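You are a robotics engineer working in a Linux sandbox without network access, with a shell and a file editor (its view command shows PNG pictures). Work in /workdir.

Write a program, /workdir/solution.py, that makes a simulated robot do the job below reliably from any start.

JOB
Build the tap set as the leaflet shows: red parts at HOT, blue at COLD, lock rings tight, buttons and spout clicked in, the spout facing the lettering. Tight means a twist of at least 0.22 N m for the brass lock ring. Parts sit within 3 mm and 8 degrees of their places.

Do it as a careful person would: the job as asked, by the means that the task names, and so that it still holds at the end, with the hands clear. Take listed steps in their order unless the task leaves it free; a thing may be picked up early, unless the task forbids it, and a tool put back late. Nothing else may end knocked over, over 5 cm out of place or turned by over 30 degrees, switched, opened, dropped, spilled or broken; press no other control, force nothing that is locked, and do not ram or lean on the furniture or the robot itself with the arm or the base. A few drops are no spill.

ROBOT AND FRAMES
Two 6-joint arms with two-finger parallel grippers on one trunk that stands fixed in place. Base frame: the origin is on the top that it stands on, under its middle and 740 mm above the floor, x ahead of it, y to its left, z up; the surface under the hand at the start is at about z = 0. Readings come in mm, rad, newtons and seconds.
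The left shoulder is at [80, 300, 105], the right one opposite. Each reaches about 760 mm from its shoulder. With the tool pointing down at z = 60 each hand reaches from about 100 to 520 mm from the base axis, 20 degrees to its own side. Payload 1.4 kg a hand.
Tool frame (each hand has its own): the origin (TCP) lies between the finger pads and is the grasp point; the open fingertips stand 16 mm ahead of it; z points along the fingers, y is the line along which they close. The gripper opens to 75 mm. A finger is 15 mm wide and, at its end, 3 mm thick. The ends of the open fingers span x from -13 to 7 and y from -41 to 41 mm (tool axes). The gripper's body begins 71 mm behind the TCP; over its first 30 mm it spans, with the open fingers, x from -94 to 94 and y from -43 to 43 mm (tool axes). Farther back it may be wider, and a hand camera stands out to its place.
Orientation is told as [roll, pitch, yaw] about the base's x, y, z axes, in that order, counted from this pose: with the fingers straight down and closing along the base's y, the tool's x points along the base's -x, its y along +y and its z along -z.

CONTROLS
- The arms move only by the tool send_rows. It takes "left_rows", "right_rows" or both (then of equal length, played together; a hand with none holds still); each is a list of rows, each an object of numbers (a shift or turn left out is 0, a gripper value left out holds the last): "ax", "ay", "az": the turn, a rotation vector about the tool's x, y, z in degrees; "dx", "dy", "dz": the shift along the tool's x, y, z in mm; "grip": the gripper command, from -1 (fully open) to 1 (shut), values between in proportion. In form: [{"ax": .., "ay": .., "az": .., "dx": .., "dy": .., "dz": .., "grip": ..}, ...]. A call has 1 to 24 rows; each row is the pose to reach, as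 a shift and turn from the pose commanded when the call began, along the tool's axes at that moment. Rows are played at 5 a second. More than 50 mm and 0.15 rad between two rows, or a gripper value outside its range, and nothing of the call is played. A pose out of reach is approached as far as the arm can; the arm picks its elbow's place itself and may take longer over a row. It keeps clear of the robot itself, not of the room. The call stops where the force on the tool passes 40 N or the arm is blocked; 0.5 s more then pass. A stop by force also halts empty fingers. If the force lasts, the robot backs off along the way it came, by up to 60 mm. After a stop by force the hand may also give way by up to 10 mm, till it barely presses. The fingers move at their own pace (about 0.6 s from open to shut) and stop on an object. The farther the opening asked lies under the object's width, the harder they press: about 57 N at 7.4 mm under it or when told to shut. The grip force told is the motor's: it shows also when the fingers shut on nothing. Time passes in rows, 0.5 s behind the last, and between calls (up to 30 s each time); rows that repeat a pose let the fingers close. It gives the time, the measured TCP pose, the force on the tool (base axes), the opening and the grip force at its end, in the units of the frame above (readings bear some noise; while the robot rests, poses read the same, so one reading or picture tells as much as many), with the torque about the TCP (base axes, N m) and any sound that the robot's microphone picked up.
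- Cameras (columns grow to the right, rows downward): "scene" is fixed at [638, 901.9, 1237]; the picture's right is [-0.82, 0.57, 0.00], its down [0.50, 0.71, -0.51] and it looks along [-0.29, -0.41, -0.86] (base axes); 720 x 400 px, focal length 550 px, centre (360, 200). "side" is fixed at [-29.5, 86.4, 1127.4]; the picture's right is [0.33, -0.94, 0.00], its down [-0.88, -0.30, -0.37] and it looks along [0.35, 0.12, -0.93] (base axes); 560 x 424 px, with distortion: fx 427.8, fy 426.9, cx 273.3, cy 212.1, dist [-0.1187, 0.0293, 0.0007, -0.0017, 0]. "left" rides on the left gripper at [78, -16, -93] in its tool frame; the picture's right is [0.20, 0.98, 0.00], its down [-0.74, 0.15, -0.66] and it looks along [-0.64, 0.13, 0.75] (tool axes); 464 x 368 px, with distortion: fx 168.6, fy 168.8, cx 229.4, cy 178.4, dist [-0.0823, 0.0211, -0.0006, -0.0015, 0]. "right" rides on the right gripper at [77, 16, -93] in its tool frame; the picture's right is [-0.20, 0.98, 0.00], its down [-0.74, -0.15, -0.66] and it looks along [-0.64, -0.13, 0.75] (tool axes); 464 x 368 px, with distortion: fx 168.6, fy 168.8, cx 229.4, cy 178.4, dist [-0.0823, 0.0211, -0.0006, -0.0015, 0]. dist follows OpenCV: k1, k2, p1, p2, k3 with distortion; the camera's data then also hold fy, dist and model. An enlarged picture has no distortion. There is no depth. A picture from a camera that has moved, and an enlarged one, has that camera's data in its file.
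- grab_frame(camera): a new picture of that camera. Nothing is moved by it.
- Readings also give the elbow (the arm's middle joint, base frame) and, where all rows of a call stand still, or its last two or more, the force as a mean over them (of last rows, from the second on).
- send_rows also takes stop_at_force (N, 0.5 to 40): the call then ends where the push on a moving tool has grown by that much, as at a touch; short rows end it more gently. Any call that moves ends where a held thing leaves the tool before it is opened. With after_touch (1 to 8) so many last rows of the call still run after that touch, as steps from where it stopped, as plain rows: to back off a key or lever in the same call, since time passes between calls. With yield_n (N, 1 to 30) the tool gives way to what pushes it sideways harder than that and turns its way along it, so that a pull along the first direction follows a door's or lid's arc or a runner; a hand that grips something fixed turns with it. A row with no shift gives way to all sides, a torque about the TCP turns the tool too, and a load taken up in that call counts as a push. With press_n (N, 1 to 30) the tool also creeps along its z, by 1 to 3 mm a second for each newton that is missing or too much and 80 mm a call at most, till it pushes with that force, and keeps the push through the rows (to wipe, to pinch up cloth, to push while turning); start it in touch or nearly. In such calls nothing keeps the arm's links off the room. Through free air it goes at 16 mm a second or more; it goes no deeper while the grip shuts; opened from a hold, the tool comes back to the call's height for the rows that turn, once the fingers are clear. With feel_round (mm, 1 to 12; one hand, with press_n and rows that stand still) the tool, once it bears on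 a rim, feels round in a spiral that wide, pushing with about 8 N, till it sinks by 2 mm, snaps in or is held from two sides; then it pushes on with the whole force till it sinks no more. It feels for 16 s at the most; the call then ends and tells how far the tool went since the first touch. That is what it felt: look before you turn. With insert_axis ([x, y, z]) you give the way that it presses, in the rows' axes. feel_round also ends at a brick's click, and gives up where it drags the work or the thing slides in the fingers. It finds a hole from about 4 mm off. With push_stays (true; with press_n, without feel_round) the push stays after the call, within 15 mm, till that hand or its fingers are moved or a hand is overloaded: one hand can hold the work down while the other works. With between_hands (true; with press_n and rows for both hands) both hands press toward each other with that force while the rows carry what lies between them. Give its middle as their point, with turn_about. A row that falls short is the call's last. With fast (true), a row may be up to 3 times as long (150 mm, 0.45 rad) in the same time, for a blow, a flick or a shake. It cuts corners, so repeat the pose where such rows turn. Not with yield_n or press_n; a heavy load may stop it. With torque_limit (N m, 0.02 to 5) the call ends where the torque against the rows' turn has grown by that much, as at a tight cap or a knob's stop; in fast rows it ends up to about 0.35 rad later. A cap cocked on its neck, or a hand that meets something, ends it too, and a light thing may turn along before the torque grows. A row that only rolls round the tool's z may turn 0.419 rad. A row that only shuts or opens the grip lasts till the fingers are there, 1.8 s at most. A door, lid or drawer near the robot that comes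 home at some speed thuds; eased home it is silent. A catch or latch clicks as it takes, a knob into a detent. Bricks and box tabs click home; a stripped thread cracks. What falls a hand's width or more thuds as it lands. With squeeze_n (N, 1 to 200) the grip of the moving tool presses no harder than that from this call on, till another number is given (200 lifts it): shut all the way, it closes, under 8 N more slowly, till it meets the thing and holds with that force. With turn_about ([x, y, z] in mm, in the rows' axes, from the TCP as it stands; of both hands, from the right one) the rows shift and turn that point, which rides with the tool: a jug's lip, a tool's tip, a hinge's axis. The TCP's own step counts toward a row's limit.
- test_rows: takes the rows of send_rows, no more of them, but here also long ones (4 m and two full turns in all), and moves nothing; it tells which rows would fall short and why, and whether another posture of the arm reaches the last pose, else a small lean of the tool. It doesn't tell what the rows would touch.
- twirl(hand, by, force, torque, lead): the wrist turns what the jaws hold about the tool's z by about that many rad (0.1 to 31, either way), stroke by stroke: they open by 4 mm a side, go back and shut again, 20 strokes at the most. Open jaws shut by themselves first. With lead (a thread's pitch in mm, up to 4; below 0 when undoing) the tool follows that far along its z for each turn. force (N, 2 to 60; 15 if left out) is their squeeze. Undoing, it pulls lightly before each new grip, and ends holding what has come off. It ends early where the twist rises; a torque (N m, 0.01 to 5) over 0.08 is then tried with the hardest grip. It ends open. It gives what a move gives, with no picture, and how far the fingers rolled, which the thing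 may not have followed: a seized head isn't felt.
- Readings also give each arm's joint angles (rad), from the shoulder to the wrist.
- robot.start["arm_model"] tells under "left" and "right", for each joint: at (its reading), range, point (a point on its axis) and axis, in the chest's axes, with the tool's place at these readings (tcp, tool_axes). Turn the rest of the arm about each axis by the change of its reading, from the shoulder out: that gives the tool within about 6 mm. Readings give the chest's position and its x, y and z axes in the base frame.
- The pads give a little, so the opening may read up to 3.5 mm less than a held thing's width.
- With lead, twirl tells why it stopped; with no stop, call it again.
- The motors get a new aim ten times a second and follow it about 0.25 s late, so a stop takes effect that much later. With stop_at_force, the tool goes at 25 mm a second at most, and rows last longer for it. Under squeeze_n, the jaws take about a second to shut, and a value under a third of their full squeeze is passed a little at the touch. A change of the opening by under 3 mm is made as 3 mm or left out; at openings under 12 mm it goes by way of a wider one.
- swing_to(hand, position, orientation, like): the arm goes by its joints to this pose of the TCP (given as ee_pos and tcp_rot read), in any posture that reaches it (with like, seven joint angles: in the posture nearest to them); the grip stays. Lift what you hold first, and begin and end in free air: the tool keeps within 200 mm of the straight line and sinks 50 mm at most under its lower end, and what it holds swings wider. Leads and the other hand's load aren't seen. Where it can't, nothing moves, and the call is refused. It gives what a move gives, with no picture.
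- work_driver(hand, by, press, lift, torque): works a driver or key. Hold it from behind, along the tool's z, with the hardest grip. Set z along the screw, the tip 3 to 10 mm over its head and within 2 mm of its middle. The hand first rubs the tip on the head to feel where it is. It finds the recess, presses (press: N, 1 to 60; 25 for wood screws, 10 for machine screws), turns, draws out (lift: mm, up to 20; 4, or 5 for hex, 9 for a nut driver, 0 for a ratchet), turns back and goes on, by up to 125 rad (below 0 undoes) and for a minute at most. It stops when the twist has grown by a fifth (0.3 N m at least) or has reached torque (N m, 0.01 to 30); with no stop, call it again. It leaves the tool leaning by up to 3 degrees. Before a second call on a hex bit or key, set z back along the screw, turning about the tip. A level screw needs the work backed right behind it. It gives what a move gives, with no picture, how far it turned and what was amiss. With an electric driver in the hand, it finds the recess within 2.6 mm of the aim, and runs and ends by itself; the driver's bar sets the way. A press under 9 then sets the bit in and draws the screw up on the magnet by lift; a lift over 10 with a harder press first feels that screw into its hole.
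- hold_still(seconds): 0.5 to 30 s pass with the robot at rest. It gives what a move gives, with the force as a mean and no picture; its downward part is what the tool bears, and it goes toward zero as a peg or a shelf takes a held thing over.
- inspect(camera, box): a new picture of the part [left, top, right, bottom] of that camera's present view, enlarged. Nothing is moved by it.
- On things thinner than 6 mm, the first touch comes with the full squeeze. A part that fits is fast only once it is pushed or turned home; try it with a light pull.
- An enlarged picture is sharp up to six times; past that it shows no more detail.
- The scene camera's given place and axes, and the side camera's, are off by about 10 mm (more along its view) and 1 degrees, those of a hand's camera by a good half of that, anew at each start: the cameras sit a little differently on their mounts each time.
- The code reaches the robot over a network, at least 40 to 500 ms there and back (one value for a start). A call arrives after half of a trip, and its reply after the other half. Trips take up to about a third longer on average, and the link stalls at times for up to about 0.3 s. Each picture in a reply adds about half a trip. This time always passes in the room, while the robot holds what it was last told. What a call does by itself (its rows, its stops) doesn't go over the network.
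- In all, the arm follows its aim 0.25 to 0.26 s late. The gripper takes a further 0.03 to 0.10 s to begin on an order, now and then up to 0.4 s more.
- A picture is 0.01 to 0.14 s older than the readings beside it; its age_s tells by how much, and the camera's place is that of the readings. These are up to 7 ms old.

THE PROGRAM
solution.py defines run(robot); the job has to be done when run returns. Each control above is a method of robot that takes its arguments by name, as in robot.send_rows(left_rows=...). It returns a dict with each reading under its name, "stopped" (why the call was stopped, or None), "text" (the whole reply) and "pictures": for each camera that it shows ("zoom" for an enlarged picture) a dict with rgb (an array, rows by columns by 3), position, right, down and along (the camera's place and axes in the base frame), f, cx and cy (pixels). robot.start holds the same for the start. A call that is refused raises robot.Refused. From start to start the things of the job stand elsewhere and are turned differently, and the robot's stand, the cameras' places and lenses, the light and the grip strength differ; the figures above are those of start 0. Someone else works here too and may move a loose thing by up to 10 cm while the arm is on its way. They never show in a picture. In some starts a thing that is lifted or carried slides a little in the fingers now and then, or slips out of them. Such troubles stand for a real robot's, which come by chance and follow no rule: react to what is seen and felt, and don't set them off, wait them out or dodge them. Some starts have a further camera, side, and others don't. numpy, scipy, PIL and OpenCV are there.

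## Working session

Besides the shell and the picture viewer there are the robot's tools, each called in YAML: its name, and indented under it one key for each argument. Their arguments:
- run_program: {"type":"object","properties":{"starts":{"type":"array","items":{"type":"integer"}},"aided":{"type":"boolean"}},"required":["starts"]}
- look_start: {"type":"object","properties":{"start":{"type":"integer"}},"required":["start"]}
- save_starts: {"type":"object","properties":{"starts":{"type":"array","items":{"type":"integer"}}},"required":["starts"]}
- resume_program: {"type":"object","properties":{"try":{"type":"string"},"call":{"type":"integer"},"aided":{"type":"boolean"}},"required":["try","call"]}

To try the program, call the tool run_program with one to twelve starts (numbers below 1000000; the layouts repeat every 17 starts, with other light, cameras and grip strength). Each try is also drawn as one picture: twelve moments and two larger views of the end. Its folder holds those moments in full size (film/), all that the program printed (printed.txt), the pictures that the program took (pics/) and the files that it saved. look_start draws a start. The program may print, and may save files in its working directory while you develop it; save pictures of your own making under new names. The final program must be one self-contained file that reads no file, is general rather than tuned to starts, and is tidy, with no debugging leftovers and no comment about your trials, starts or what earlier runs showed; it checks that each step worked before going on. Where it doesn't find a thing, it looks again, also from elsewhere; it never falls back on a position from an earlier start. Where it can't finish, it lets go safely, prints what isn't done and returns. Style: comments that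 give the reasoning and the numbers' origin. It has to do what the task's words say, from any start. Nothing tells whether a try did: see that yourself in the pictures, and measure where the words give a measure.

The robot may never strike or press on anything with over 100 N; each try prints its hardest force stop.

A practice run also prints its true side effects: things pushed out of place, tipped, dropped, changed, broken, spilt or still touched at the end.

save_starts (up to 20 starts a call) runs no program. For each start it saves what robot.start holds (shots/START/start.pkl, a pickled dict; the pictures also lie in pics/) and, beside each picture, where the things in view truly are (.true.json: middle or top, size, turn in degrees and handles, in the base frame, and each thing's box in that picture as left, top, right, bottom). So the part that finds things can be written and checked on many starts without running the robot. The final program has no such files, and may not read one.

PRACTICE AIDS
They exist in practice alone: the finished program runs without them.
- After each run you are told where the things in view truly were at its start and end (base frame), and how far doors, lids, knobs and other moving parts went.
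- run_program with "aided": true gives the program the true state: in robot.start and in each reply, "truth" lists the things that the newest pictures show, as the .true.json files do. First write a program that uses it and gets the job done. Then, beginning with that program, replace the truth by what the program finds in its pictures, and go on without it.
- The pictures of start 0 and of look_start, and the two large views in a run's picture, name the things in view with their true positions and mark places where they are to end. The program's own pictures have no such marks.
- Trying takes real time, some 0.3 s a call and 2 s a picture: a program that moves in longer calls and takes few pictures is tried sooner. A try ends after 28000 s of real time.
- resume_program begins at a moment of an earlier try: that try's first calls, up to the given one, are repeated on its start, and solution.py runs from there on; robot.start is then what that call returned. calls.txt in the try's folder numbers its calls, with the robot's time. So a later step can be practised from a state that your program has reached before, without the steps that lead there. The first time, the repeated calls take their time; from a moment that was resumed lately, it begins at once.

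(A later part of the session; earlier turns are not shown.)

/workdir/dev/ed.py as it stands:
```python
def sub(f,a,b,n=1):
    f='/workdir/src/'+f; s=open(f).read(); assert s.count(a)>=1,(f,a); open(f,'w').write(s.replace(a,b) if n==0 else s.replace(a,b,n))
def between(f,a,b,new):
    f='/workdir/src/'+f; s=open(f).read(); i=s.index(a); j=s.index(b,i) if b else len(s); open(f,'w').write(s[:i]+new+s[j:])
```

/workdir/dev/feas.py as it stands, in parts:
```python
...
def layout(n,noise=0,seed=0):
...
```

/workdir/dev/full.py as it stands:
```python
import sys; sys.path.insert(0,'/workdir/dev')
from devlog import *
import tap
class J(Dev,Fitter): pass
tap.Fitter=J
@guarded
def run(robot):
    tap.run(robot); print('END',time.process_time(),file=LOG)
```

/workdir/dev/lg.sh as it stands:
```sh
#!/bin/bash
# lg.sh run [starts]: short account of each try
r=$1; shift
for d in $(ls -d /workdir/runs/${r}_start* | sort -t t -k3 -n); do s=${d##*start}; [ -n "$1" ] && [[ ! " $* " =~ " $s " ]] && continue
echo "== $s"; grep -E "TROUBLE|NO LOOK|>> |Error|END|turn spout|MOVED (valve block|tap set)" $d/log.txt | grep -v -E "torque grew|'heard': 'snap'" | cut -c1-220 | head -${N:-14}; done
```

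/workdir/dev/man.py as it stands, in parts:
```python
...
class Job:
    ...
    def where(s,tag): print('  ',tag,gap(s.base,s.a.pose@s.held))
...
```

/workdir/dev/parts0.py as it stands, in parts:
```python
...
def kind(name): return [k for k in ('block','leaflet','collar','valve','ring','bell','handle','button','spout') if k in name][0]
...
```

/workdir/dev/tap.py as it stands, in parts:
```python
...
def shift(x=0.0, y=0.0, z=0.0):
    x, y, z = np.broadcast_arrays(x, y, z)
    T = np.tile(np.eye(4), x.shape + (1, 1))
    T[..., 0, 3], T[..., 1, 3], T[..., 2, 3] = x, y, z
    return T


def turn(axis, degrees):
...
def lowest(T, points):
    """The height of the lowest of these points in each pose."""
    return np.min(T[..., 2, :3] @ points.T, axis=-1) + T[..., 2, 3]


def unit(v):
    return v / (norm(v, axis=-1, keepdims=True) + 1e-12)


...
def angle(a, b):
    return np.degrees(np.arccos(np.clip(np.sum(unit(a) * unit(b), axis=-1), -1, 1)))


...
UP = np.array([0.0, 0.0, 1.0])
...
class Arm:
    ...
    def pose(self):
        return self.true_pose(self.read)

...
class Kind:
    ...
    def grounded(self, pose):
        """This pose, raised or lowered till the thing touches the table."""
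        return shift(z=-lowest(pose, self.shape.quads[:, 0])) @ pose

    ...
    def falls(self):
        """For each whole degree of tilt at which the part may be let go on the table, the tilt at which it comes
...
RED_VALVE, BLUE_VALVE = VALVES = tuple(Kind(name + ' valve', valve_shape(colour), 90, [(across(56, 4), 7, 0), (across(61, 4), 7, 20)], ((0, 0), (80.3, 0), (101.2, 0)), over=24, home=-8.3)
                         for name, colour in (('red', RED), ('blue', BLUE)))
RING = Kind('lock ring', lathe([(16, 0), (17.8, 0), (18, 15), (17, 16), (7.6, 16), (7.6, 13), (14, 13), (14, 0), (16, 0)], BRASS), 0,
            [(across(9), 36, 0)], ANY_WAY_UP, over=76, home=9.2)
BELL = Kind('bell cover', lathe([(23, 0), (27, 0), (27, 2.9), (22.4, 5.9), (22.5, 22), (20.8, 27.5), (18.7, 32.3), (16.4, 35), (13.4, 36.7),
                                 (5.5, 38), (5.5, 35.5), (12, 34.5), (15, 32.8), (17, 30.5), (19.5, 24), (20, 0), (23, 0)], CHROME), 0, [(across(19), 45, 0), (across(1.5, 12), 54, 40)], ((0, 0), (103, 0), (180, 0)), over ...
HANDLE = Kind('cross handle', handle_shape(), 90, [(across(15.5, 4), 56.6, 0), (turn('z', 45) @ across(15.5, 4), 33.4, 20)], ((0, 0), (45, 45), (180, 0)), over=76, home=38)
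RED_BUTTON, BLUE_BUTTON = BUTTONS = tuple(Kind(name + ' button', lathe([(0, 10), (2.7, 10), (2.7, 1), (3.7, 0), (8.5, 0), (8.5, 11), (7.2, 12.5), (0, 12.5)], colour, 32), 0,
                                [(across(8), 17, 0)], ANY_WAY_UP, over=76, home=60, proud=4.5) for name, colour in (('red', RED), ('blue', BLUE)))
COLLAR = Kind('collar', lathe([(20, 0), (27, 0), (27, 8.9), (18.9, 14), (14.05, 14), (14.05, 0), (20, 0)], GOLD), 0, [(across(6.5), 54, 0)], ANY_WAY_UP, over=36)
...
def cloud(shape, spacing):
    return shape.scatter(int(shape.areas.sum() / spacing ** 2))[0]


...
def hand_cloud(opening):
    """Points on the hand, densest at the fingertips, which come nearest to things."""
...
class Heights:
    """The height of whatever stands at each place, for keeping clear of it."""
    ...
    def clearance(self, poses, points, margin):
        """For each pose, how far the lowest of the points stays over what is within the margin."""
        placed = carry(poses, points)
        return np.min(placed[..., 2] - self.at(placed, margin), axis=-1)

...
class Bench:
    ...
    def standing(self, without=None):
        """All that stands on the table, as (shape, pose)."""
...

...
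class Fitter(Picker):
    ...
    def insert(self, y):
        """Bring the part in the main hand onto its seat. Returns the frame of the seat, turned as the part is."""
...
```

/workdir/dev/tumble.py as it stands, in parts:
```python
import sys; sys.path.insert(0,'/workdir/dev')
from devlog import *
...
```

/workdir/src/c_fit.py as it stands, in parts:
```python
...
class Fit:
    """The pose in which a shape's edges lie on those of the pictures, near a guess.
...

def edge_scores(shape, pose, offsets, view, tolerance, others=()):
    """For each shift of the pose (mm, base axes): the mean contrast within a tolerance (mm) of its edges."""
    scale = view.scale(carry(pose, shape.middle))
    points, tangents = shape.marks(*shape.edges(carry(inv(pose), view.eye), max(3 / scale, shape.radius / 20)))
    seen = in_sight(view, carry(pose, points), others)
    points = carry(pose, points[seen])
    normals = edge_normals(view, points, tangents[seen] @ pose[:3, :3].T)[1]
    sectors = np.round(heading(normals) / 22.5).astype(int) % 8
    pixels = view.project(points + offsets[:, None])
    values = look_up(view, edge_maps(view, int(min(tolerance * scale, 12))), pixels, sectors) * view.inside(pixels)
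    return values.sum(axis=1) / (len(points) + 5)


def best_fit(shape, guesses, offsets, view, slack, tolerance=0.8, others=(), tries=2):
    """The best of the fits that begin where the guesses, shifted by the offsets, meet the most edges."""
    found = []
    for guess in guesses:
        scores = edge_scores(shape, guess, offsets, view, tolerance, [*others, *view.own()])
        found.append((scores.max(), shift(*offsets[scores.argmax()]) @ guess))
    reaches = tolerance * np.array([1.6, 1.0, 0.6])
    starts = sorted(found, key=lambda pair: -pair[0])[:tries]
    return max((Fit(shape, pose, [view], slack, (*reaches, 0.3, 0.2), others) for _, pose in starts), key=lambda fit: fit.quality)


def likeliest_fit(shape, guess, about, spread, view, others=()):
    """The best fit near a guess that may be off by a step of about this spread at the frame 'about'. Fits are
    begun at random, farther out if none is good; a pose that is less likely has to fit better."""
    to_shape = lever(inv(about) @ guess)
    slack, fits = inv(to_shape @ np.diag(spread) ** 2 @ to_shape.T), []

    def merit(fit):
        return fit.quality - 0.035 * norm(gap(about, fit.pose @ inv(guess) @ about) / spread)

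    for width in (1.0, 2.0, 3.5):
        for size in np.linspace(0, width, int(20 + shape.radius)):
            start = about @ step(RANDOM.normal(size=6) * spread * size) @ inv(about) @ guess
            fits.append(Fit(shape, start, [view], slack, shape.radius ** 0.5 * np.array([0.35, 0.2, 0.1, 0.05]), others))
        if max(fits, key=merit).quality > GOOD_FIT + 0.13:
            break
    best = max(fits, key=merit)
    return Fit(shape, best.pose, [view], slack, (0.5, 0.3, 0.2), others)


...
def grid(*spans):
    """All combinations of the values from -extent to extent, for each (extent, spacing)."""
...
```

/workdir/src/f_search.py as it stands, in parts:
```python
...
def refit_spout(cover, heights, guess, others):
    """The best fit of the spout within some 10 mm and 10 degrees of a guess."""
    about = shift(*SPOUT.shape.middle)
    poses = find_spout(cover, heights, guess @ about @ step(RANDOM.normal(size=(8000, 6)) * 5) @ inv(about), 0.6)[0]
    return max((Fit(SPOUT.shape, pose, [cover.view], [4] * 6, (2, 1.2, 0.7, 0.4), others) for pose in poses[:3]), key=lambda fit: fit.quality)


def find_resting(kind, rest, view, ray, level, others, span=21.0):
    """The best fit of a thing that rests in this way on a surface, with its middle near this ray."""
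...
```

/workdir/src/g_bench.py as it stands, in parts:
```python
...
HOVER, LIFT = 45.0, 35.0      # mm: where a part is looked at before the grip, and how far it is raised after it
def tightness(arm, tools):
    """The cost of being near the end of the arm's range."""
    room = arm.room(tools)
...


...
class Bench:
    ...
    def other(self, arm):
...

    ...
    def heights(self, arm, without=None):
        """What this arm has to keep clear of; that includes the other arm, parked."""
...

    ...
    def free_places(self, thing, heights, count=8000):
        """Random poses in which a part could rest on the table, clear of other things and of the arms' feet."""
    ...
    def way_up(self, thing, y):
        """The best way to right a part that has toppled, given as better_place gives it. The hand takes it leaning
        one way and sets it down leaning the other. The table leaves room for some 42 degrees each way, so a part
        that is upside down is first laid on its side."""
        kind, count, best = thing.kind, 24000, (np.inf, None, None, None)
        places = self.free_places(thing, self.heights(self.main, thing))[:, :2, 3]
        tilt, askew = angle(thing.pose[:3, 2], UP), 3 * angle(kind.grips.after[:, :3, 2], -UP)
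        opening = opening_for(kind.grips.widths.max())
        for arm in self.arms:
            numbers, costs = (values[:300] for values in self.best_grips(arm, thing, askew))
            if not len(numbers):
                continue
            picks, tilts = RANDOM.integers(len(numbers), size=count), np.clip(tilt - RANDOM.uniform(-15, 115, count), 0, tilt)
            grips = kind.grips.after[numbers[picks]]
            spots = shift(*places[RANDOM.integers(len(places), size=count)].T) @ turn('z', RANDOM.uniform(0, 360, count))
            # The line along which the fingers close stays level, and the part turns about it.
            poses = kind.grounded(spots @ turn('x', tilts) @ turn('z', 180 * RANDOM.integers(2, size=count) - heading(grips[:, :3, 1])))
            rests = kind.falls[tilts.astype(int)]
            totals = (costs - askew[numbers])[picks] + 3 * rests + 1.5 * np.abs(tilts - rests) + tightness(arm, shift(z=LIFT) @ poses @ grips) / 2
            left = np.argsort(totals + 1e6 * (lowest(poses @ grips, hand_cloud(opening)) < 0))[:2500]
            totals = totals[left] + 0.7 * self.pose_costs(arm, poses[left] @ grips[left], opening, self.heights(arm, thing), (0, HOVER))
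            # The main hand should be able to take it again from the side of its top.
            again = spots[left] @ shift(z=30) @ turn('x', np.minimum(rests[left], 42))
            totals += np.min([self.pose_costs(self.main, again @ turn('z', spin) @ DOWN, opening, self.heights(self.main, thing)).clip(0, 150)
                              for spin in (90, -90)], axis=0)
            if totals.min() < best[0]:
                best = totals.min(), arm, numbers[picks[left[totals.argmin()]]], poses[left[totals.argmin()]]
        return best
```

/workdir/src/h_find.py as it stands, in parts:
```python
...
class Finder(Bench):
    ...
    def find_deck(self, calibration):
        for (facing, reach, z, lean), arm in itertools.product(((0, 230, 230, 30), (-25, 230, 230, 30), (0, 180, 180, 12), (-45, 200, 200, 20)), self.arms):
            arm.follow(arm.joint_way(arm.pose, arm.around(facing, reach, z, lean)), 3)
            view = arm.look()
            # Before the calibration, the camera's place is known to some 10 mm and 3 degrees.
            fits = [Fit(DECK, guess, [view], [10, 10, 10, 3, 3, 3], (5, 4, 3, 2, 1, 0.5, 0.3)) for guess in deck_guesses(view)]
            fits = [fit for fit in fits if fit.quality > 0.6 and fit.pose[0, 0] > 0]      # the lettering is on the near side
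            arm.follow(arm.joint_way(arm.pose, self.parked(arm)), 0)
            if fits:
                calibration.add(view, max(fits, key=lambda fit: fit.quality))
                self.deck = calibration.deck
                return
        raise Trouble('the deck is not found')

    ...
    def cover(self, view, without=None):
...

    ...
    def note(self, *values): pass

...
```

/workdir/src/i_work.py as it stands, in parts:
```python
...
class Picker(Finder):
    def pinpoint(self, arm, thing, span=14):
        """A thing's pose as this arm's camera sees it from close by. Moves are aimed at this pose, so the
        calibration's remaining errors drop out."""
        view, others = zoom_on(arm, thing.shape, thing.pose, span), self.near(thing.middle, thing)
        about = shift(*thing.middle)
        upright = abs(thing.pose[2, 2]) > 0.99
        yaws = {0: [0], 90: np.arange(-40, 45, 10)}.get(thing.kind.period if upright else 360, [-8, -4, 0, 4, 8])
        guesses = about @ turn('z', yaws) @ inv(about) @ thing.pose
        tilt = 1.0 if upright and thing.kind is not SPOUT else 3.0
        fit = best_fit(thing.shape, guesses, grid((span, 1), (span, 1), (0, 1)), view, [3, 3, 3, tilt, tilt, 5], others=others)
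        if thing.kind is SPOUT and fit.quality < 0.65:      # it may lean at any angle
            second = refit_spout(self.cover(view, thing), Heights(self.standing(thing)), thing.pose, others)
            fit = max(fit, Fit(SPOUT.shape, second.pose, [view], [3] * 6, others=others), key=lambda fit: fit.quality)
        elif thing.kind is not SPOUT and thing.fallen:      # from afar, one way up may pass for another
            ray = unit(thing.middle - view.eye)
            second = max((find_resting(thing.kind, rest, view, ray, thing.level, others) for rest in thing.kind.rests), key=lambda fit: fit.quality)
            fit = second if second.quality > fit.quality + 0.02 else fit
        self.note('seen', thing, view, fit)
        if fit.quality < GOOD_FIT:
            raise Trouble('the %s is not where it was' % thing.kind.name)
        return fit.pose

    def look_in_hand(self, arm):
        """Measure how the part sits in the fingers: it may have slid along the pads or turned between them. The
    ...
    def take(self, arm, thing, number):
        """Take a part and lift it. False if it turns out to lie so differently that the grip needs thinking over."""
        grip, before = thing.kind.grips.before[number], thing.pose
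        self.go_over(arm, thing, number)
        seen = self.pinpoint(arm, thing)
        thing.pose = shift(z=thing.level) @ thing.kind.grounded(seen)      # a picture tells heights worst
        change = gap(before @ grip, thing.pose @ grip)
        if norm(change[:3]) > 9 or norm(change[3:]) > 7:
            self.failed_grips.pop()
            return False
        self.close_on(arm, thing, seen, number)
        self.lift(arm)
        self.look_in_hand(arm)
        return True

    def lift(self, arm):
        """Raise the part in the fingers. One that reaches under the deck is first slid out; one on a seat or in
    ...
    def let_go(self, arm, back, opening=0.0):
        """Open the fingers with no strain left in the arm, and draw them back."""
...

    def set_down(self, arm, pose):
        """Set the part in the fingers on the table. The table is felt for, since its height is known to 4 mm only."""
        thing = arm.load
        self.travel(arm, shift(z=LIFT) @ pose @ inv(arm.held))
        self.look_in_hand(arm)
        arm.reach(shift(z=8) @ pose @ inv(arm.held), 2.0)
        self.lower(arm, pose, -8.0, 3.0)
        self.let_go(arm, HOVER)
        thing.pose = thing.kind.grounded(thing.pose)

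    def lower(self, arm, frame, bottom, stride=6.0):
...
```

```bash
cd /workdir && python3 - <<'EOF'
import sys; sys.path.insert(0,'/workdir/dev')
from ed import *
between('i_work.py',"        fit = best_fit(thing.shape, guesses, grid((span, 1)","        self.note('seen'","""        fit = best(best_fit(thing.shape, shift(z=z) @ guesses, grid((span, 1), (span, 1), (0, 1)), view, [3, 3, 3, tilt, tilt, 5], others=others)
                   for z in (0, -6, 6))      # far out and close to the foot, the calibration misses heights by that much
        if thing.kind is SPOUT and fit.quality < 0.65:      # it may lean at any angle
            second = refit_spout(self.cover(view, thing), Heights(self.standing(thing)), thing.pose, others)
            fit = best([fit, Fit(SPOUT.shape, second.pose, [view], [3] * 6, others=others)])
        elif thing.kind is not SPOUT and thing.fallen:      # from afar, one way up may pass for another
            second = best(find_resting(thing.kind, rest, view, unit(thing.middle - view.eye), thing.level, others) for rest in thing.kind.rests)
            fit = second if second.quality > fit.quality + 0.02 else fit
""")
sub('c_fit.py','def edge_scores(','''def best(fits):
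    return max(fits, key=lambda fit: fit.quality)


def edge_scores(''')
sub('c_fit.py',"return max((Fit(shape, pose, [view], slack, (*reaches, 0.3, 0.2), others) for _, pose in starts), key=lambda fit: fit.quality)","return best(Fit(shape, pose, [view], slack, (*reaches, 0.3, 0.2), others) for _, pose in starts)")
sub('c_fit.py',"""    best = max(fits, key=merit)
    return Fit(shape, best.pose,""","""    return Fit(shape, max(fits, key=merit).pose,""")
sub('f_search.py',"return max((Fit(SPOUT.shape, pose, [cover.view], [4] * 6, (2, 1.2, 0.7, 0.4), others) for pose in poses[:3]), key=lambda fit: fit.quality)","return best(Fit(SPOUT.shape, pose, [cover.view], [4] * 6, (2, 1.2, 0.7, 0.4), others) for pose in poses[:3])")
sub('h_find.py',"calibration.add(view, max(fits, key=lambda fit: fit.quality))","calibration.add(view, best(fits))")
EOF
grep -n "best\b" src/*.py | grep -v "#\|\"\"\"\|best(" | cut -c1-150
```

```text
src/e_room.py:110:        ways = [np.concatenate([arm.joint_way(A, B) for A, B in zip(best[:-1], best[1:])]) for best in arm.chain(knots[np.argsort(co
src/f_search.py:53:    best = climb(score, shift(deck[0, 3] + x, deck[1, 3] + y) @ turn('z', yaw), (0, -96.5, 0), [25, 5, 0, 0, 0, 2.5])[0]
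src/f_search.py:54:    return best, score(best[None], 0)[0]
src/g_bench.py:147:        heights, best = self.heights(self.main, thing), (np.inf, None)
src/g_bench.py:149:            if costs[first] > best[0] - 10:
src/g_bench.py:153:            if totals.min() < best[0]:
src/g_bench.py:154:                best = totals.min(), chosen[totals.argmin()]
src/g_bench.py:155:        return best
src/g_bench.py:164:        best = np.argsort(costs)[:min(150, np.isfinite(costs).sum())]
src/g_bench.py:165:        return numbers[best], costs[best]
src/g_bench.py:193:        best = np.argsort(totals + 0.7 * angle(tools[:, :3, 2], -UP))[:3000]
src/g_bench.py:194:        totals = totals[best] + 0.7 * self.pose_costs(arm, tools[best], opening_for(thing.kind.grips.widths.max()), heights, (0, HO
src/g_bench.py:195:        return totals.min(), picks[best[totals.argmin()]], poses[places[best[totals.argmin()]]]
src/g_bench.py:202:        best = np.inf, None, None, None
src/g_bench.py:207:                if total < best[0]:
src/g_bench.py:208:                    best = total, arm, numbers[k], pose
src/g_bench.py:209:        return best
src/g_bench.py:215:        kind, count, best = thing.kind, 24000, (np.inf, None, None, None)
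src/g_bench.py:236:            if totals.min() < best[0]:
src/g_bench.py:237:                best = totals.min(), arm, numbers[picks[left[totals.argmin()]]], poses[left[totals.argmin()]]
src/g_bench.py:238:        return best
src/j_fit.py:18:    best = norm(errors[:, 3:], axis=1).argmin()
src/j_fit.py:19:    return homes[best], norm(errors[best, :2]) < 2.5 and errors[best, 2] < 2.2 and norm(errors[best, 3:5 + bool(kind.period)]) < 6
src/j_fit.py:235:        best = np.argmin(costs[picks] + ways[np.arange(len(picks)), steps - 1].clip(0, 120) + 10 * (len(turns) - steps) + 60 * (steps
src/j_fit.py:236:        return numbers[picks[best]], turns[steps[best] - 1]
```

```bash
cd /workdir && sed -i -E 's/\bbest\((fits|Fit|best_fit|find_resting|\[fit)/finest(\1/g' src/*.py && grep -n "finest" src/*.py | cut -c1-110 && python3 - <<'EOF'
import sys; sys.path.insert(0,'/workdir/dev')
from ed import *
sub('g_bench.py','''one way and sets it down leaning the other. The table leaves room for some 42 degrees each way, so a part
        that is upside down is first laid on its side."""''','''one way and sets it down leaning the other. The table leaves room for some 42 degrees each way, so a part
        that is upside down is first laid on its side, or is let go a little over the table."""''')
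sub('g_bench.py',"RANDOM.uniform(-15, 115, count)","RANDOM.uniform(-5, 120, count)")
between('g_bench.py',"            rests = kind.falls[tilts.astype(int)]","            totals = totals[left] + 0.7","""            rests, drops = kind.falls[tilts.astype(int)], np.maximum(1.5 - lowest(poses @ grips, hand_cloud(opening)), 0)
            poses = shift(z=drops) @ poses
            totals = (costs - askew[numbers])[picks] + 3 * rests + 1.5 * np.abs(tilts - rests) + np.where(drops < 35, 4 * drops, np.inf)
            totals += tightness(arm, poses @ grips) + tightness(arm, shift(z=LIFT) @ poses @ grips) / 2
            left = np.argsort(totals)[:2500]
""")
sub('i_work.py',"""        self.lift(arm)
        self.look_in_hand(arm)
        poses = self.free_places""","""        if self.heights(arm).clearance(arm.pose @ arm.held, cloud(thing.shape, thing.shape.radius / 15), 2) < 15:
            self.lift(arm)
        self.look_in_hand(arm)
        poses = self.free_places""")
sub('j_fit.py',"""        self.let_go(arm, HOVER)
        return thing
""","""        with contextlib.suppress(Stopped):      # the next route leads on from wherever the hand has got to
            self.let_go(arm, HOVER)
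        return thing
""")
EOF
python3 dev/build.py; cat > /tmp/wu.py <<'EOF'
import sys,time; sys.path.insert(0,'/workdir/dev')
from feas import *
r=np.random.default_rng(1)
for n in (12,2,0,10):
    j=layout(n); out=[]
    for k,ri in ((HANDLE,2),(HANDLE,2),(HANDLE,1),(COLLAR,2),(RING,2),(RED_BUTTON,2),(BELL,2),(BELL,1),(RED_VALVE,1)):
        t=[t for t in j.things if t.kind is k][0]; keep=t.pose
        P=j.free_places(t,j.heights(j.main,t)); t.pose=shift(*P[r.integers(len(P)),:2,3])@turn('z',r.uniform(0,360))@k.rests[ri]
        c,arm,g,p=j.way_up(t,100.)
        out.append('%s %d>'%(k.name[:6],angle(t.pose[:3,2],UP))+('none' if p is None else '%.0f(%d) drop %.0f c%.0f'%(angle(p[:3,2],UP),k.falls[int(angle(p[:3,2],UP))],p[2,3]-k.grounded(p)[2,3],c))); t.pose=keep
    print(n,' | '.join(out),flush=True)
EOF
python3 /tmp/wu.py
```

```text
src/c_fit.py:124:def finest(fits):
src/c_fit.py:149:    return finest(Fit(shape, pose, [view], slack, (*reaches, 0.3, 0.2), others) for _, pose i
src/f_search.py:110:    return finest(Fit(SPOUT.shape, pose, [cover.view], [4] * 6, (2, 1.2, 0.7, 0.4), others
src/h_find.py:79:                calibration.add(view, finest(fits))
src/i_work.py:19:        fit = finest(best_fit(thing.shape, shift(z=z) @ guesses, grid((span, 1), (span, 1), (
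src/i_work.py:23:            fit = finest([fit, Fit(SPOUT.shape, second.pose, [view], [3] * 6, others=others)]
src/i_work.py:25:            second = finest(find_resting(thing.kind, rest, view, unit(thing.middle - view.eye
12 cross  179>83(45) drop 20 c547 | cross  179>180(180) drop 1 c722 | cross  45>0(0) drop 0 c102 | collar 179>69(0) drop 34 c436 | lock r 179>94(89) drop 5 c566 | red bu 179>104(90) drop 1 c535 | bell c 179>114(107) drop 0 c495 | bell c 102>44(0) drop 0 c149 | red va 80>none
2 cross  179>84(45) drop 15 c455 | cross  179>84(45) drop 16 c530 | cross  45>0(0) drop 0 c78 | collar 179>86(90) drop 11 c498 | lock r 179>98(89) drop 3 c482 | red bu 179>103(90) drop 1 c783 | bell c 179>117(107) drop 0 c500 | bell c 102>35(0) drop 0 c143 | red va 80>0(0) drop 0 c93
0 cross  179>85(45) drop 25 c501 | cross  179>180(180) drop 0 c607 | cross  45>none | collar 179>88(90) drop 7 c577 | lock r 179>99(89) drop 1 c462 | red bu 179>104(90) drop 1 c505 | bell c 179>118(107) drop 0 c509 | bell c 102>40(0) drop 0 c138 | red va 80>0(0) drop 0 c521
10 cross  179>84(45) drop 14 c516 | cross  179>85(45) drop 14 c429 | cross  45>0(0) drop 0 c119 | collar 179>87(90) drop 27 c547 | lock r 179>101(89) drop 0 c465 | red bu 179>101(90) drop 4 c517 | bell c 179>120(107) drop 0 c500 | bell c 102>43(0) drop 0 c125 | red va 80>0(0) drop 0 c111
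```

```bash
cd /workdir && cp dev/full.py solution.py
```

```text
(no output)
```

run_program:
  starts: [6,15,28,26,17,21,22,20]
  aided: true

```text
start 6: the program ran to its end; ended at 1162 s after 834 calls; force stops 0; side effects: none; picture: runs/045_start6/film.png
truly, at the start (base frame, mm): red valve middle [109.0, -68.0, 38.0], turned -40.0 degrees; silver bell cover middle [412.0, -630.0, 19.0], turned 42.0 degrees; gold cross handle middle [342.0, -512.0, 11.0], turned -37.0 degrees; blue valve middle [178.0, -29.0, 38.0], turned 107.0 degrees; silver bell cover middle [490.0, -541.0, 19.0], turned 80.0 degrees; gold cross handle middle [128.0, -589.0, 11.0], turned -85.0 degrees; gold spout collar middle [507.0, 77.0, 7.0], turned -29.0 degrees; brass lock ring middle [157.0, 136.0, 8.0], turned -8.0 degrees; red button middle [206.0, -140.0, 6.0], turned 107.0 degrees; brass lock ring middle [263.0, 219.0, 8.0], turned -64.0 degrees; blue button middle [214.0, -263.0, 6.0], turned -107.0 degrees; silver spout middle [422.0, 5.0, 14.0], turned -15.0 degrees; tap set leaflet middle [637.0, -239.0, 133.0], turned -100.0 degrees; valve block middle [344.0, 55.0, 13.0], turned -90.0 degrees
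truly, at the end (base frame, mm): red valve middle [339.0, -100.0, 86.0], turned -90.0 degrees; silver bell cover middle [340.0, -300.0, 75.0], turned 85.0 degrees; gold cross handle middle [339.0, -101.0, 105.0], turned 0.0 degrees; blue valve middle [339.0, -300.0, 86.0], turned 0.0 degrees; gold cross handle middle [339.0, -300.0, 105.0], turned 0.0 degrees; gold spout collar middle [340.0, -199.0, 63.0], turned -58.0 degrees; brass lock ring middle [339.0, -300.0, 69.0], turned -160.0 degrees; blue button middle [339.0, -300.0, 122.0], turned -90.0 degrees; silver spout middle [302.0, -200.0, 116.0], turned -90.0 degrees; valve block middle [344.0, 55.0, 13.0], turned -90.0 degrees
blue button: the right arm cannot get there
The tap set is built.

start 15: the program ran to its end; ended at 1567 s after 2031 calls; force stops 0; side effects: none; picture: runs/045_start15/film.png
truly, at the start (base frame, mm): red valve middle [218.0, 205.0, 38.0], turned 20.0 degrees; silver bell cover middle [217.0, -433.0, 19.0], turned 169.0 degrees; gold cross handle middle [87.0, -626.0, 11.0], turned -61.0 degrees; blue valve middle [9.0, -122.0, 38.0], turned 21.0 degrees; silver bell cover middle [244.0, -559.0, 19.0], turned 166.0 degrees; gold cross handle middle [322.0, -260.0, 11.0], turned -133.0 degrees; gold spout collar middle [378.0, 91.0, 7.0], turned 115.0 degrees; brass lock ring middle [-19.0, 207.0, 8.0], turned 46.0 degrees; red button middle [122.0, -127.0, 6.0], turned 16.0 degrees; brass lock ring middle [162.0, 180.0, 8.0], turned 62.0 degrees; blue button middle [159.0, -238.0, 6.0], turned 140.0 degrees; silver spout middle [262.0, -9.0, 72.0], turned -2.0 degrees; tap set leaflet middle [518.0, -198.0, 133.0], turned -95.0 degrees; valve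 block middle [199.0, 33.0, 13.0], turned -92.0 degrees
truly, at the end (base frame, mm): red valve middle [239.0, -100.0, 86.0], turned -90.0 degrees; silver bell cover middle [239.0, -100.0, 75.0], turned -79.0 degrees; gold cross handle middle [239.0, -300.0, 105.0], turned 0.0 degrees; blue valve middle [239.0, -300.0, 86.0], turned -90.0 degrees; silver bell cover middle [239.0, -300.0, 75.0], turned -137.0 degrees; gold cross handle middle [239.0, -100.0, 105.0], turned 180.0 degrees; gold spout collar middle [378.0, 91.0, 7.0], turned 115.0 degrees; brass lock ring middle [239.0, -300.0, 69.0], turned -13.0 degrees; red button middle [239.0, -100.0, 122.0], turned -8.0 degrees; brass lock ring middle [239.0, -100.0, 69.0], turned 15.0 degrees; blue button middle [159.0, -238.0, 6.0], turned 140.0 degrees; silver spout middle [262.0, -9.0, 72.0], turned -2.0 degrees; valve block middle [199.0, 33.0, 13.0], turned -92.0 degrees
lock ring: the fingers met something on their way to the lock ring
lock ring: neither hand can take the lock ring where it lies
blue button: neither hand can take the blue button where it lies
blue button: neither hand can take the blue button where it lies
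blue button: neither hand can take the blue button where it lies
blue button: neither hand can take the blue button where it lies
blue button: neither hand can take the blue button where it lies
blue button: neither hand can take the blue button where it lies
blue button: neither hand can take the blue button where it lies
blue button: neither hand can take the blue button where it lies
Not done: the blue button is not fitted, nor is any part that comes after it.

start 28: the program ran to its end; ended at 1619 s after 1064 calls; force stops 0; side effects: none; picture: runs/045_start28/film.png
truly, at the start (base frame, mm): red valve middle [133.0, -234.0, 38.0], turned -38.0 degrees; silver bell cover middle [183.0, -586.0, 19.0], turned -167.0 degrees; gold cross handle middle [502.0, -705.0, 11.0], turned 87.0 degrees; blue valve middle [191.0, -16.0, 38.0], turned -179.0 degrees; silver bell cover middle [522.0, -559.0, 19.0], turned 139.0 degrees; gold cross handle middle [135.0, -414.0, 11.0], turned 25.0 degrees; gold spout collar middle [205.0, 70.0, 7.0], turned -13.0 degrees; brass lock ring middle [111.0, 47.0, 8.0], turned 85.0 degrees; red button middle [175.0, -174.0, 6.0], turned 10.0 degrees; brass lock ring middle [356.0, 40.0, 8.0], turned 118.0 degrees; blue button middle [268.0, -322.0, 6.0], turned -102.0 degrees; silver spout middle [441.0, -70.0, 27.0], turned 10.0 degrees; tap set leaflet middle [623.0, -239.0, 133.0], turned -90.0 degrees; valve block middle [356.0, -66.0, 13.0], turned -95.0 degrees
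truly, at the end (base frame, mm): red valve middle [339.0, -200.0, 86.0], turned 0.0 degrees; silver bell cover middle [339.0, -400.0, 75.0], turned -123.0 degrees; gold cross handle middle [339.0, -400.0, 105.0], turned 89.0 degrees; blue valve middle [339.0, -400.0, 86.0], turned 90.0 degrees; silver bell cover middle [339.0, -199.0, 75.0], turned 177.0 degrees; gold cross handle middle [339.0, -200.0, 105.0], turned -90.0 degrees; gold spout collar middle [338.0, -300.0, 63.0], turned -77.0 degrees; brass lock ring middle [339.0, -400.0, 69.0], turned -38.0 degrees; red button middle [339.0, -200.0, 122.0], turned -20.0 degrees; brass lock ring middle [339.0, -200.0, 69.0], turned 10.0 degrees; blue button middle [339.0, -400.0, 122.0], turned 106.0 degrees; silver spout middle [302.0, -300.0, 116.0], turned -90.0 degrees
blue button: the fingers met something on their way to the blue button
blue button: the fingers met something on their way to the blue button
spout: the spout is not seen on its seat
The tap set is built.

start 26: the program ran to its end; ended at 1546 s after 1029 calls; force stops 0; side effects: none; picture: runs/045_start26/film.png
truly, at the start (base frame, mm): red valve middle [261.0, -187.0, 38.0], turned 1.0 degrees; silver bell cover middle [449.0, -361.0, 19.0], turned -124.0 degrees; gold cross handle middle [550.0, -463.0, 11.0], turned 132.0 degrees; blue valve middle [102.0, -189.0, 38.0], turned 64.0 degrees; silver bell cover middle [257.0, -371.0, 19.0], turned 154.0 degrees; gold cross handle middle [315.0, -525.0, 11.0], turned -31.0 degrees; gold spout collar middle [155.0, 18.0, 7.0], turned 132.0 degrees; brass lock ring middle [168.0, 145.0, 8.0], turned 111.0 degrees; red button middle [174.0, -146.0, 6.0],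 turned -51.0 degrees; brass lock ring middle [356.0, 196.0, 8.0], turned 148.0 degrees; blue button middle [176.0, -287.0, 6.0], turned 173.0 degrees; silver spout middle [403.0, -6.0, 72.0], turned 2.0 degrees; tap set leaflet middle [639.0, -134.0, 133.0], turned -101.0 degrees; valve block middle [337.0, 31.0, 13.0], turned -88.0 degrees
truly, at the end (base frame, mm): red valve middle [339.0, -100.0, 86.0], turned 0.0 degrees; silver bell cover middle [339.0, -101.0, 75.0], turned -93.0 degrees; gold cross handle middle [339.0, -100.0, 105.0], turned -180.0 degrees; blue valve middle [339.0, -300.0, 86.0], turned 0.0 degrees; silver bell cover middle [339.0, -300.0, 75.0], turned 122.0 degrees; gold cross handle middle [339.0, -300.0, 105.0], turned 90.0 degrees; gold spout collar middle [339.0, -200.0, 63.0], turned 76.0 degrees; brass lock ring middle [339.0, -300.0, 69.0], turned 91.0 degrees; red button middle [339.0, -100.0, 122.0], turned -12.0 degrees; brass lock ring middle [339.0, -100.0, 69.0], turned 135.0 degrees; blue button middle [339.0, -300.0, 122.0], turned -58.0 degrees; silver spout middle [302.0, -200.0, 116.0], turned -90.0 degrees; valve block middle [335.0, 30.0, 13.0], turned -89.0 degrees
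lock ring: the lock ring is not where it was
collar: the right arm stopped: stopped in row 4 (right hand): the held thing left the tool; the commanded pose is now the measured one
spout: the spout is not seen on its seat
The tap set is built.

start 17: the program ran to its end; ended at 1634 s after 3246 calls; force stops 0; side effects: none; picture: runs/045_start17/film.png
truly, at the start (base frame, mm): red valve middle [408.0, 296.0, 38.0], turned -75.0 degrees; silver bell cover middle [196.0, 299.0, 19.0], turned 8.0 degrees; gold cross handle middle [221.0, -167.0, 11.0], turned -112.0 degrees; blue valve middle [121.0, 463.0, 38.0], turned 43.0 degrees; silver bell cover middle [314.0, -90.0, 19.0], turned 147.0 degrees; gold cross handle middle [223.0, -69.0, 11.0], turned -10.0 degrees; gold spout collar middle [613.0, 480.0, 7.0], turned 3.0 degrees; brass lock ring middle [361.0, 613.0, 8.0], turned 37.0 degrees; red button middle [118.0, 378.0, 6.0], turned 78.0 degrees; brass lock ring middle [233.0, 543.0, 8.0], turned -80.0 degrees; blue button middle [121.0, 122.0, 6.0], turned -175.0 degrees; silver spout middle [406.0, 413.0, 14.0], turned 96.0 degrees; valve block middle [294.0, 455.0, 13.0], turned -90.0 degrees; tap set leaflet middle [560.0, 102.0, 133.0], turned -88.0 degrees
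truly, at the end (base frame, mm): red valve middle [289.0, 300.0, 86.0], turned -90.0 degrees; silver bell cover middle [289.0, 301.0, 75.0], turned 138.0 degrees; gold cross handle middle [289.0, 100.0, 105.0], turned 1.0 degrees; blue valve middle [288.0, 100.0, 86.0], turned 0.0 degrees; silver bell cover middle [288.0, 100.0, 75.0], turned 164.0 degrees; gold cross handle middle [289.0, 300.0, 105.0], turned 91.0 degrees; gold spout collar middle [613.0, 480.0, 7.0], turned 3.0 degrees; brass lock ring middle [289.0, 100.0, 69.0], turned -63.0 degrees; red button middle [118.0, 378.0, 6.0], turned 78.0 degrees; brass lock ring middle [289.0, 300.0, 69.0], turned -150.0 degrees; blue button middle [121.0, 122.0, 6.0], turned -175.0 degrees; silver spout middle [406.0, 413.0, 14.0], turned 96.0 degrees; valve block middle [294.0, 455.0, 13.0], turned -90.0 degrees
cross handle: the cross handle is not where it was
red button: the left arm cannot get there
red button: the fingers shut to 0 mm on the red button
red button: the left arm cannot get there
red button: neither hand can take the red button where it lies
red button: neither hand can take the red button where it lies
red button: neither hand can take the red button where it lies
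red button: neither hand can take the red button where it lies
red button: neither hand can take the red button where it lies
Not done: the red button is not fitted, nor is any part that comes after it.

start 21: the program ran to its end; ended at 1609 s after 915 calls; force stops 0; side effects: none; picture: runs/045_start21/film.png
truly, at the start (base frame, mm): red valve middle [378.0, 172.0, 38.0], turned -134.0 degrees; silver bell cover middle [155.0, -507.0, 19.0], turned 120.0 degrees; gold cross handle middle [506.0, -594.0, 11.0], turned 55.0 degrees; blue valve middle [252.0, -388.0, 38.0], turned 50.0 degrees; silver bell cover middle [315.0, -556.0, 19.0], turned 134.0 degrees; gold cross handle middle [311.0, -679.0, 11.0], turned -101.0 degrees; gold spout collar middle [177.0, 60.0, 7.0], turned -168.0 degrees; brass lock ring middle [189.0, 136.0, 8.0], turned -95.0 degrees; red button middle [145.0, -206.0, 6.0], turned -70.0 degrees; brass lock ring middle [354.0, 55.0, 8.0], turned -17.0 degrees; blue button middle [253.0, -213.0, 6.0], turned -129.0 degrees; silver spout middle [476.0, 8.0, 14.0], turned 50.0 degrees; tap set leaflet middle [629.0, -317.0, 133.0], turned -89.0 degrees; valve block middle [353.0, -33.0, 13.0], turned -86.0 degrees
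truly, at the end (base frame, mm): red valve middle [339.0, -200.0, 86.0], turned 179.0 degrees; silver bell cover middle [339.0, -401.0, 75.0], turned 146.0 degrees; gold cross handle middle [339.0, -200.0, 105.0], turned 90.0 degrees; blue valve middle [339.0, -400.0, 86.0], turned 91.0 degrees; silver bell cover middle [339.0, -200.0, 75.0], turned -155.0 degrees; gold cross handle middle [339.0, -401.0, 105.0], turned -90.0 degrees; gold spout collar middle [340.0, -300.0, 63.0], turned 120.0 degrees; brass lock ring middle [339.0, -400.0, 69.0], turned -139.0 degrees; red button middle [339.0, -200.0, 122.0], turned 64.0 degrees; brass lock ring middle [339.0, -200.0, 69.0], turned -65.0 degrees; blue button middle [339.0, -400.0, 122.0], turned -151.0 degrees; silver spout middle [302.0, -300.0, 116.0], turned -90.0 degrees; valve block middle [353.0, -33.0, 13.0], turned -86.0 degrees
bell cover: the bell cover sits too badly in the fingers to be fitted
The tap set is built.

start 22: the program ran to its end; ended at 1101 s after 816 calls; force stops 0; side effects: none; picture: runs/045_start22/film.png
truly, at the start (base frame, mm): red valve middle [218.0, -254.0, 38.0], turned 57.0 degrees; silver bell cover middle [461.0, -582.0, 19.0], turned -175.0 degrees; gold cross handle middle [427.0, -686.0, 11.0], turned 18.0 degrees; blue valve middle [272.0, -299.0, 38.0], turned 105.0 degrees; silver bell cover middle [295.0, -681.0, 19.0], turned 1.0 degrees; gold cross handle middle [119.0, -426.0, 11.0], turned 139.0 degrees; gold spout collar middle [491.0, 47.0, 7.0], turned 152.0 degrees; brass lock ring middle [121.0, 89.0, 8.0], turned 89.0 degrees; red button middle [209.0, -193.0, 6.0], turned -142.0 degrees; brass lock ring middle [292.0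, 103.0, 8.0], turned -18.0 degrees; blue button middle [266.0, -226.0, 6.0], turned -48.0 degrees; silver spout middle [361.0, -78.0, 72.0], turned -10.0 degrees; tap set leaflet middle [609.0, -268.0, 133.0], turned -69.0 degrees; valve block middle [304.0, -27.0, 13.0], turned -100.0 degrees
truly, at the end (base frame, mm): red valve middle [339.0, -200.0, 86.0], turned 0.0 degrees; silver bell cover middle [338.0, -200.0, 75.0], turned -119.0 degrees; gold cross handle middle [339.0, -400.0, 105.0], turned 90.0 degrees; blue valve middle [339.0, -400.0, 86.0], turned 90.0 degrees; silver bell cover middle [338.0, -400.0, 75.0], turned 39.0 degrees; gold cross handle middle [339.0, -200.0, 105.0], turned 89.0 degrees; gold spout collar middle [340.0, -300.0, 63.0], turned 142.0 degrees; brass lock ring middle [339.0, -400.0, 69.0], turned -27.0 degrees; red button middle [339.0, -200.0, 122.0], turned -101.0 degrees; brass lock ring middle [339.0, -200.0, 69.0], turned 13.0 degrees; blue button middle [339.0, -400.0, 122.0], turned -54.0 degrees; silver spout middle [302.0, -300.0, 116.0], turned -90.0 degrees; valve block middle [304.0, -28.0, 13.0], turned -101.0 degrees
The tap set is built.

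start 20: the program ran to its end; ended at 1111 s after 853 calls; force stops 0; side effects: none; picture: runs/045_start20/film.png
truly, at the start (base frame, mm): red valve middle [406.0, 212.0, 38.0], turned 127.0 degrees; silver bell cover middle [292.0, 0.0, 19.0], turned -34.0 degrees; gold cross handle middle [409.0, -98.0, 11.0], turned -110.0 degrees; blue valve middle [148.0, 221.0, 38.0], turned 67.0 degrees; silver bell cover middle [422.0, 98.0, 19.0], turned 153.0 degrees; gold cross handle middle [232.0, -191.0, 11.0], turned -39.0 degrees; gold spout collar middle [118.0, 492.0, 7.0], turned 169.0 degrees; brass lock ring middle [230.0, 620.0, 8.0], turned -41.0 degrees; red button middle [209.0, 435.0, 6.0], turned 31.0 degrees; brass lock ring middle [361.0, 636.0, 8.0], turned -96.0 degrees; blue button middle [183.0, 266.0, 6.0], turned 34.0 degrees; silver spout middle [362.0, 413.0, 44.0], turned 69.0 degrees; tap set leaflet middle [627.0, 214.0, 133.0], turned -102.0 degrees; valve block middle [344.0, 508.0, 13.0], turned -89.0 degrees
truly, at the end (base frame, mm): red valve middle [339.0, 350.0, 86.0], turned 89.0 degrees; silver bell cover middle [339.0, 149.0, 75.0], turned -16.0 degrees; gold cross handle middle [340.0, 350.0, 105.0], turned -90.0 degrees; blue valve middle [339.0, 150.0, 86.0], turned 90.0 degrees; silver bell cover middle [339.0, 350.0, 75.0], turned 122.0 degrees; gold cross handle middle [339.0, 150.0, 105.0], turned 0.0 degrees; gold spout collar middle [339.0, 250.0, 63.0], turned 91.0 degrees; brass lock ring middle [339.0, 150.0, 69.0], turned -54.0 degrees; red button middle [339.0, 350.0, 122.0], turned -93.0 degrees; brass lock ring middle [339.0, 350.0, 69.0], turned -151.0 degrees; blue button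 middle [339.0, 150.0, 122.0], turned 83.0 degrees; silver spout middle [302.0, 250.0, 116.0], turned -91.0 degrees; valve block middle [344.0, 508.0, 13.0], turned -89.0 degrees
The tap set is built.
```

```bash
cd /workdir && N=12 dev/lg.sh 045
```

```text
== 6
 931 >> send_rows {'right hand out of reach, approached as far as the arm can': "row 5 (row 5: the arm would meet the robot's body; short by 6.0 mm and 0.0 rad)"}
 932 >> send_rows {'right hand out of reach, approached as far as the arm can': "row 1 (row 1: the arm would meet the robot's body; short by 9.0 mm and 0.0 rad)"}
 934 >> send_rows {'right hand out of reach, approached as far as the arm can': "row 1 (row 1: the arm would meet the robot's body; short by 10.0 mm and 0.017 rad)"}
 935 TROUBLE the right arm cannot get there
 937 >> send_rows {'right hand out of reach, approached as far as the arm can': "row 1 (row 1: the arm would meet the robot's body; short by 4.0 mm and 0.0 rad)"}
1103 turn spout -99.61 -98.65 -46.88 [ 0.38  0.74  1.85  1.36  0.46 -0.01] [ -5.84  -1.39 106.67]
1129 turn spout -46.77 -50.88 0.00 [ 1.68  0.13  0.74 -0.25 -0.44 -0.  ] [-0.39  0.   77.97]
END 115.985410036
== 15
 752 TROUBLE the fingers met something on their way to the lock ring
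 776 TROUBLE neither hand can take the lock ring where it lies
1314 TROUBLE neither hand can take the blue button where it lies
1347 TROUBLE neither hand can take the blue button where it lies
1376 TROUBLE neither hand can take the blue button where it lies
1407 TROUBLE neither hand can take the blue button where it lies
1438 TROUBLE neither hand can take the blue button where it lies
1467 TROUBLE neither hand can take the blue button where it lies
1497 TROUBLE neither hand can take the blue button where it lies
1529 TROUBLE neither hand can take the blue button where it lies
END 218.917096958
== 17
 920 TROUBLE the cross handle is not where it was
1106 >> send_rows {'left hand out of reach, approached as far as the arm can': "row 3 (row 3: the arm would meet the robot's body; short by 8.0 mm and 0.0 rad)"}
1106 TROUBLE the left arm cannot get there
1188 TROUBLE the fingers shut to 0 mm on the red button
1232 >> send_rows {'left hand out of reach, approached as far as the arm can': "row 1 (row 1: the arm would meet the robot's body; short by 11.0 mm and 0.035 rad)"}
1233 >> send_rows {'left hand out of reach, approached as far as the arm can': "row 1 (row 1: the arm would meet the robot's body; short by 13.0 mm and 0.035 rad)"}
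1235 >> send_rows {'left hand out of reach, approached as far as the arm can': "row 1 (row 1: the arm would meet the robot's body; short by 13.0 mm and 0.035 rad)"}
1236 TROUBLE the left arm cannot get there
1246 TROUBLE neither hand can take the red button where it lies
1334 TROUBLE neither hand can take the red button where it lies
1409 TROUBLE neither hand can take the red button where it lies
1484 TROUBLE neither hand can take the red button where it lies
== 20
1084 turn spout -0.07 -0.34 0.00 [ 1.46 -0.67  1.97  0.08 -1.16  0.  ] [-0.39  0.   77.97]
END 114.991309713
== 21
1021 TROUBLE the bell cover sits too badly in the fingers to be fitted
1542 turn spout -112.53 -120.93 -53.30 [ 0.94 -0.03  1.41 -0.33 -0.28 -0.  ] [-29.48  -2.9  125.1 ]
1575 turn spout -53.48 -54.41 0.00 [ 1.99 -0.29  0.46  0.33 -0.87  0.  ] [-2.33  0.   83.69]
END 115.374380413
== 22
1064 turn spout 0.74 -0.13 0.00 [ 2.56 -3.72  1.71 -1.38 -1.85 -0.02] [-0.39  0.   77.97]
END 98.99328883
== 26
 458 TROUBLE the lock ring is not where it was
1337 >> send_rows {'stopped': 'stopped in row 4 (right hand): the held thing left the tool; the commanded pose is now the measured one'}
1338 TROUBLE the right arm stopped: stopped in row 4 (right hand): the held thing left the tool; the commanded pose is now the measured one
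1428 MOVED valve block [337.  31.  13.] -> [335.  30.  13.] yaw -88.0 -89.0 tilt 0 since 1426
1481 TROUBLE the spout is not seen on its seat
1513 turn spout 9.14 9.43 0.00 [ 1.49  0.67  1.02  0.94 -0.86  0.01] [ -7.79   0.   107.29]
END 157.561689732
== 28
1242 TROUBLE the fingers met something on their way to the blue button
1284 TROUBLE the fingers met something on their way to the blue button
1520 turn spout 0.19 0.01 0.00 [-0.54 -5.07 -3.73 -1.72  0.65  0.01] [-0.39  0.   77.97]
1544 turn spout -0.08 -1.52 0.00 [ 3.14 -4.12  2.19 -1.12 -1.83 -0.02] [-0.39  0.   77.97]
1558 TROUBLE the spout is not seen on its seat
1589 turn spout -0.68 -1.27 0.00 [ 2.86 -3.76  1.94 -1.34 -1.57 -0.02] [ -7.79   0.   107.29]
END 152.529114001
```

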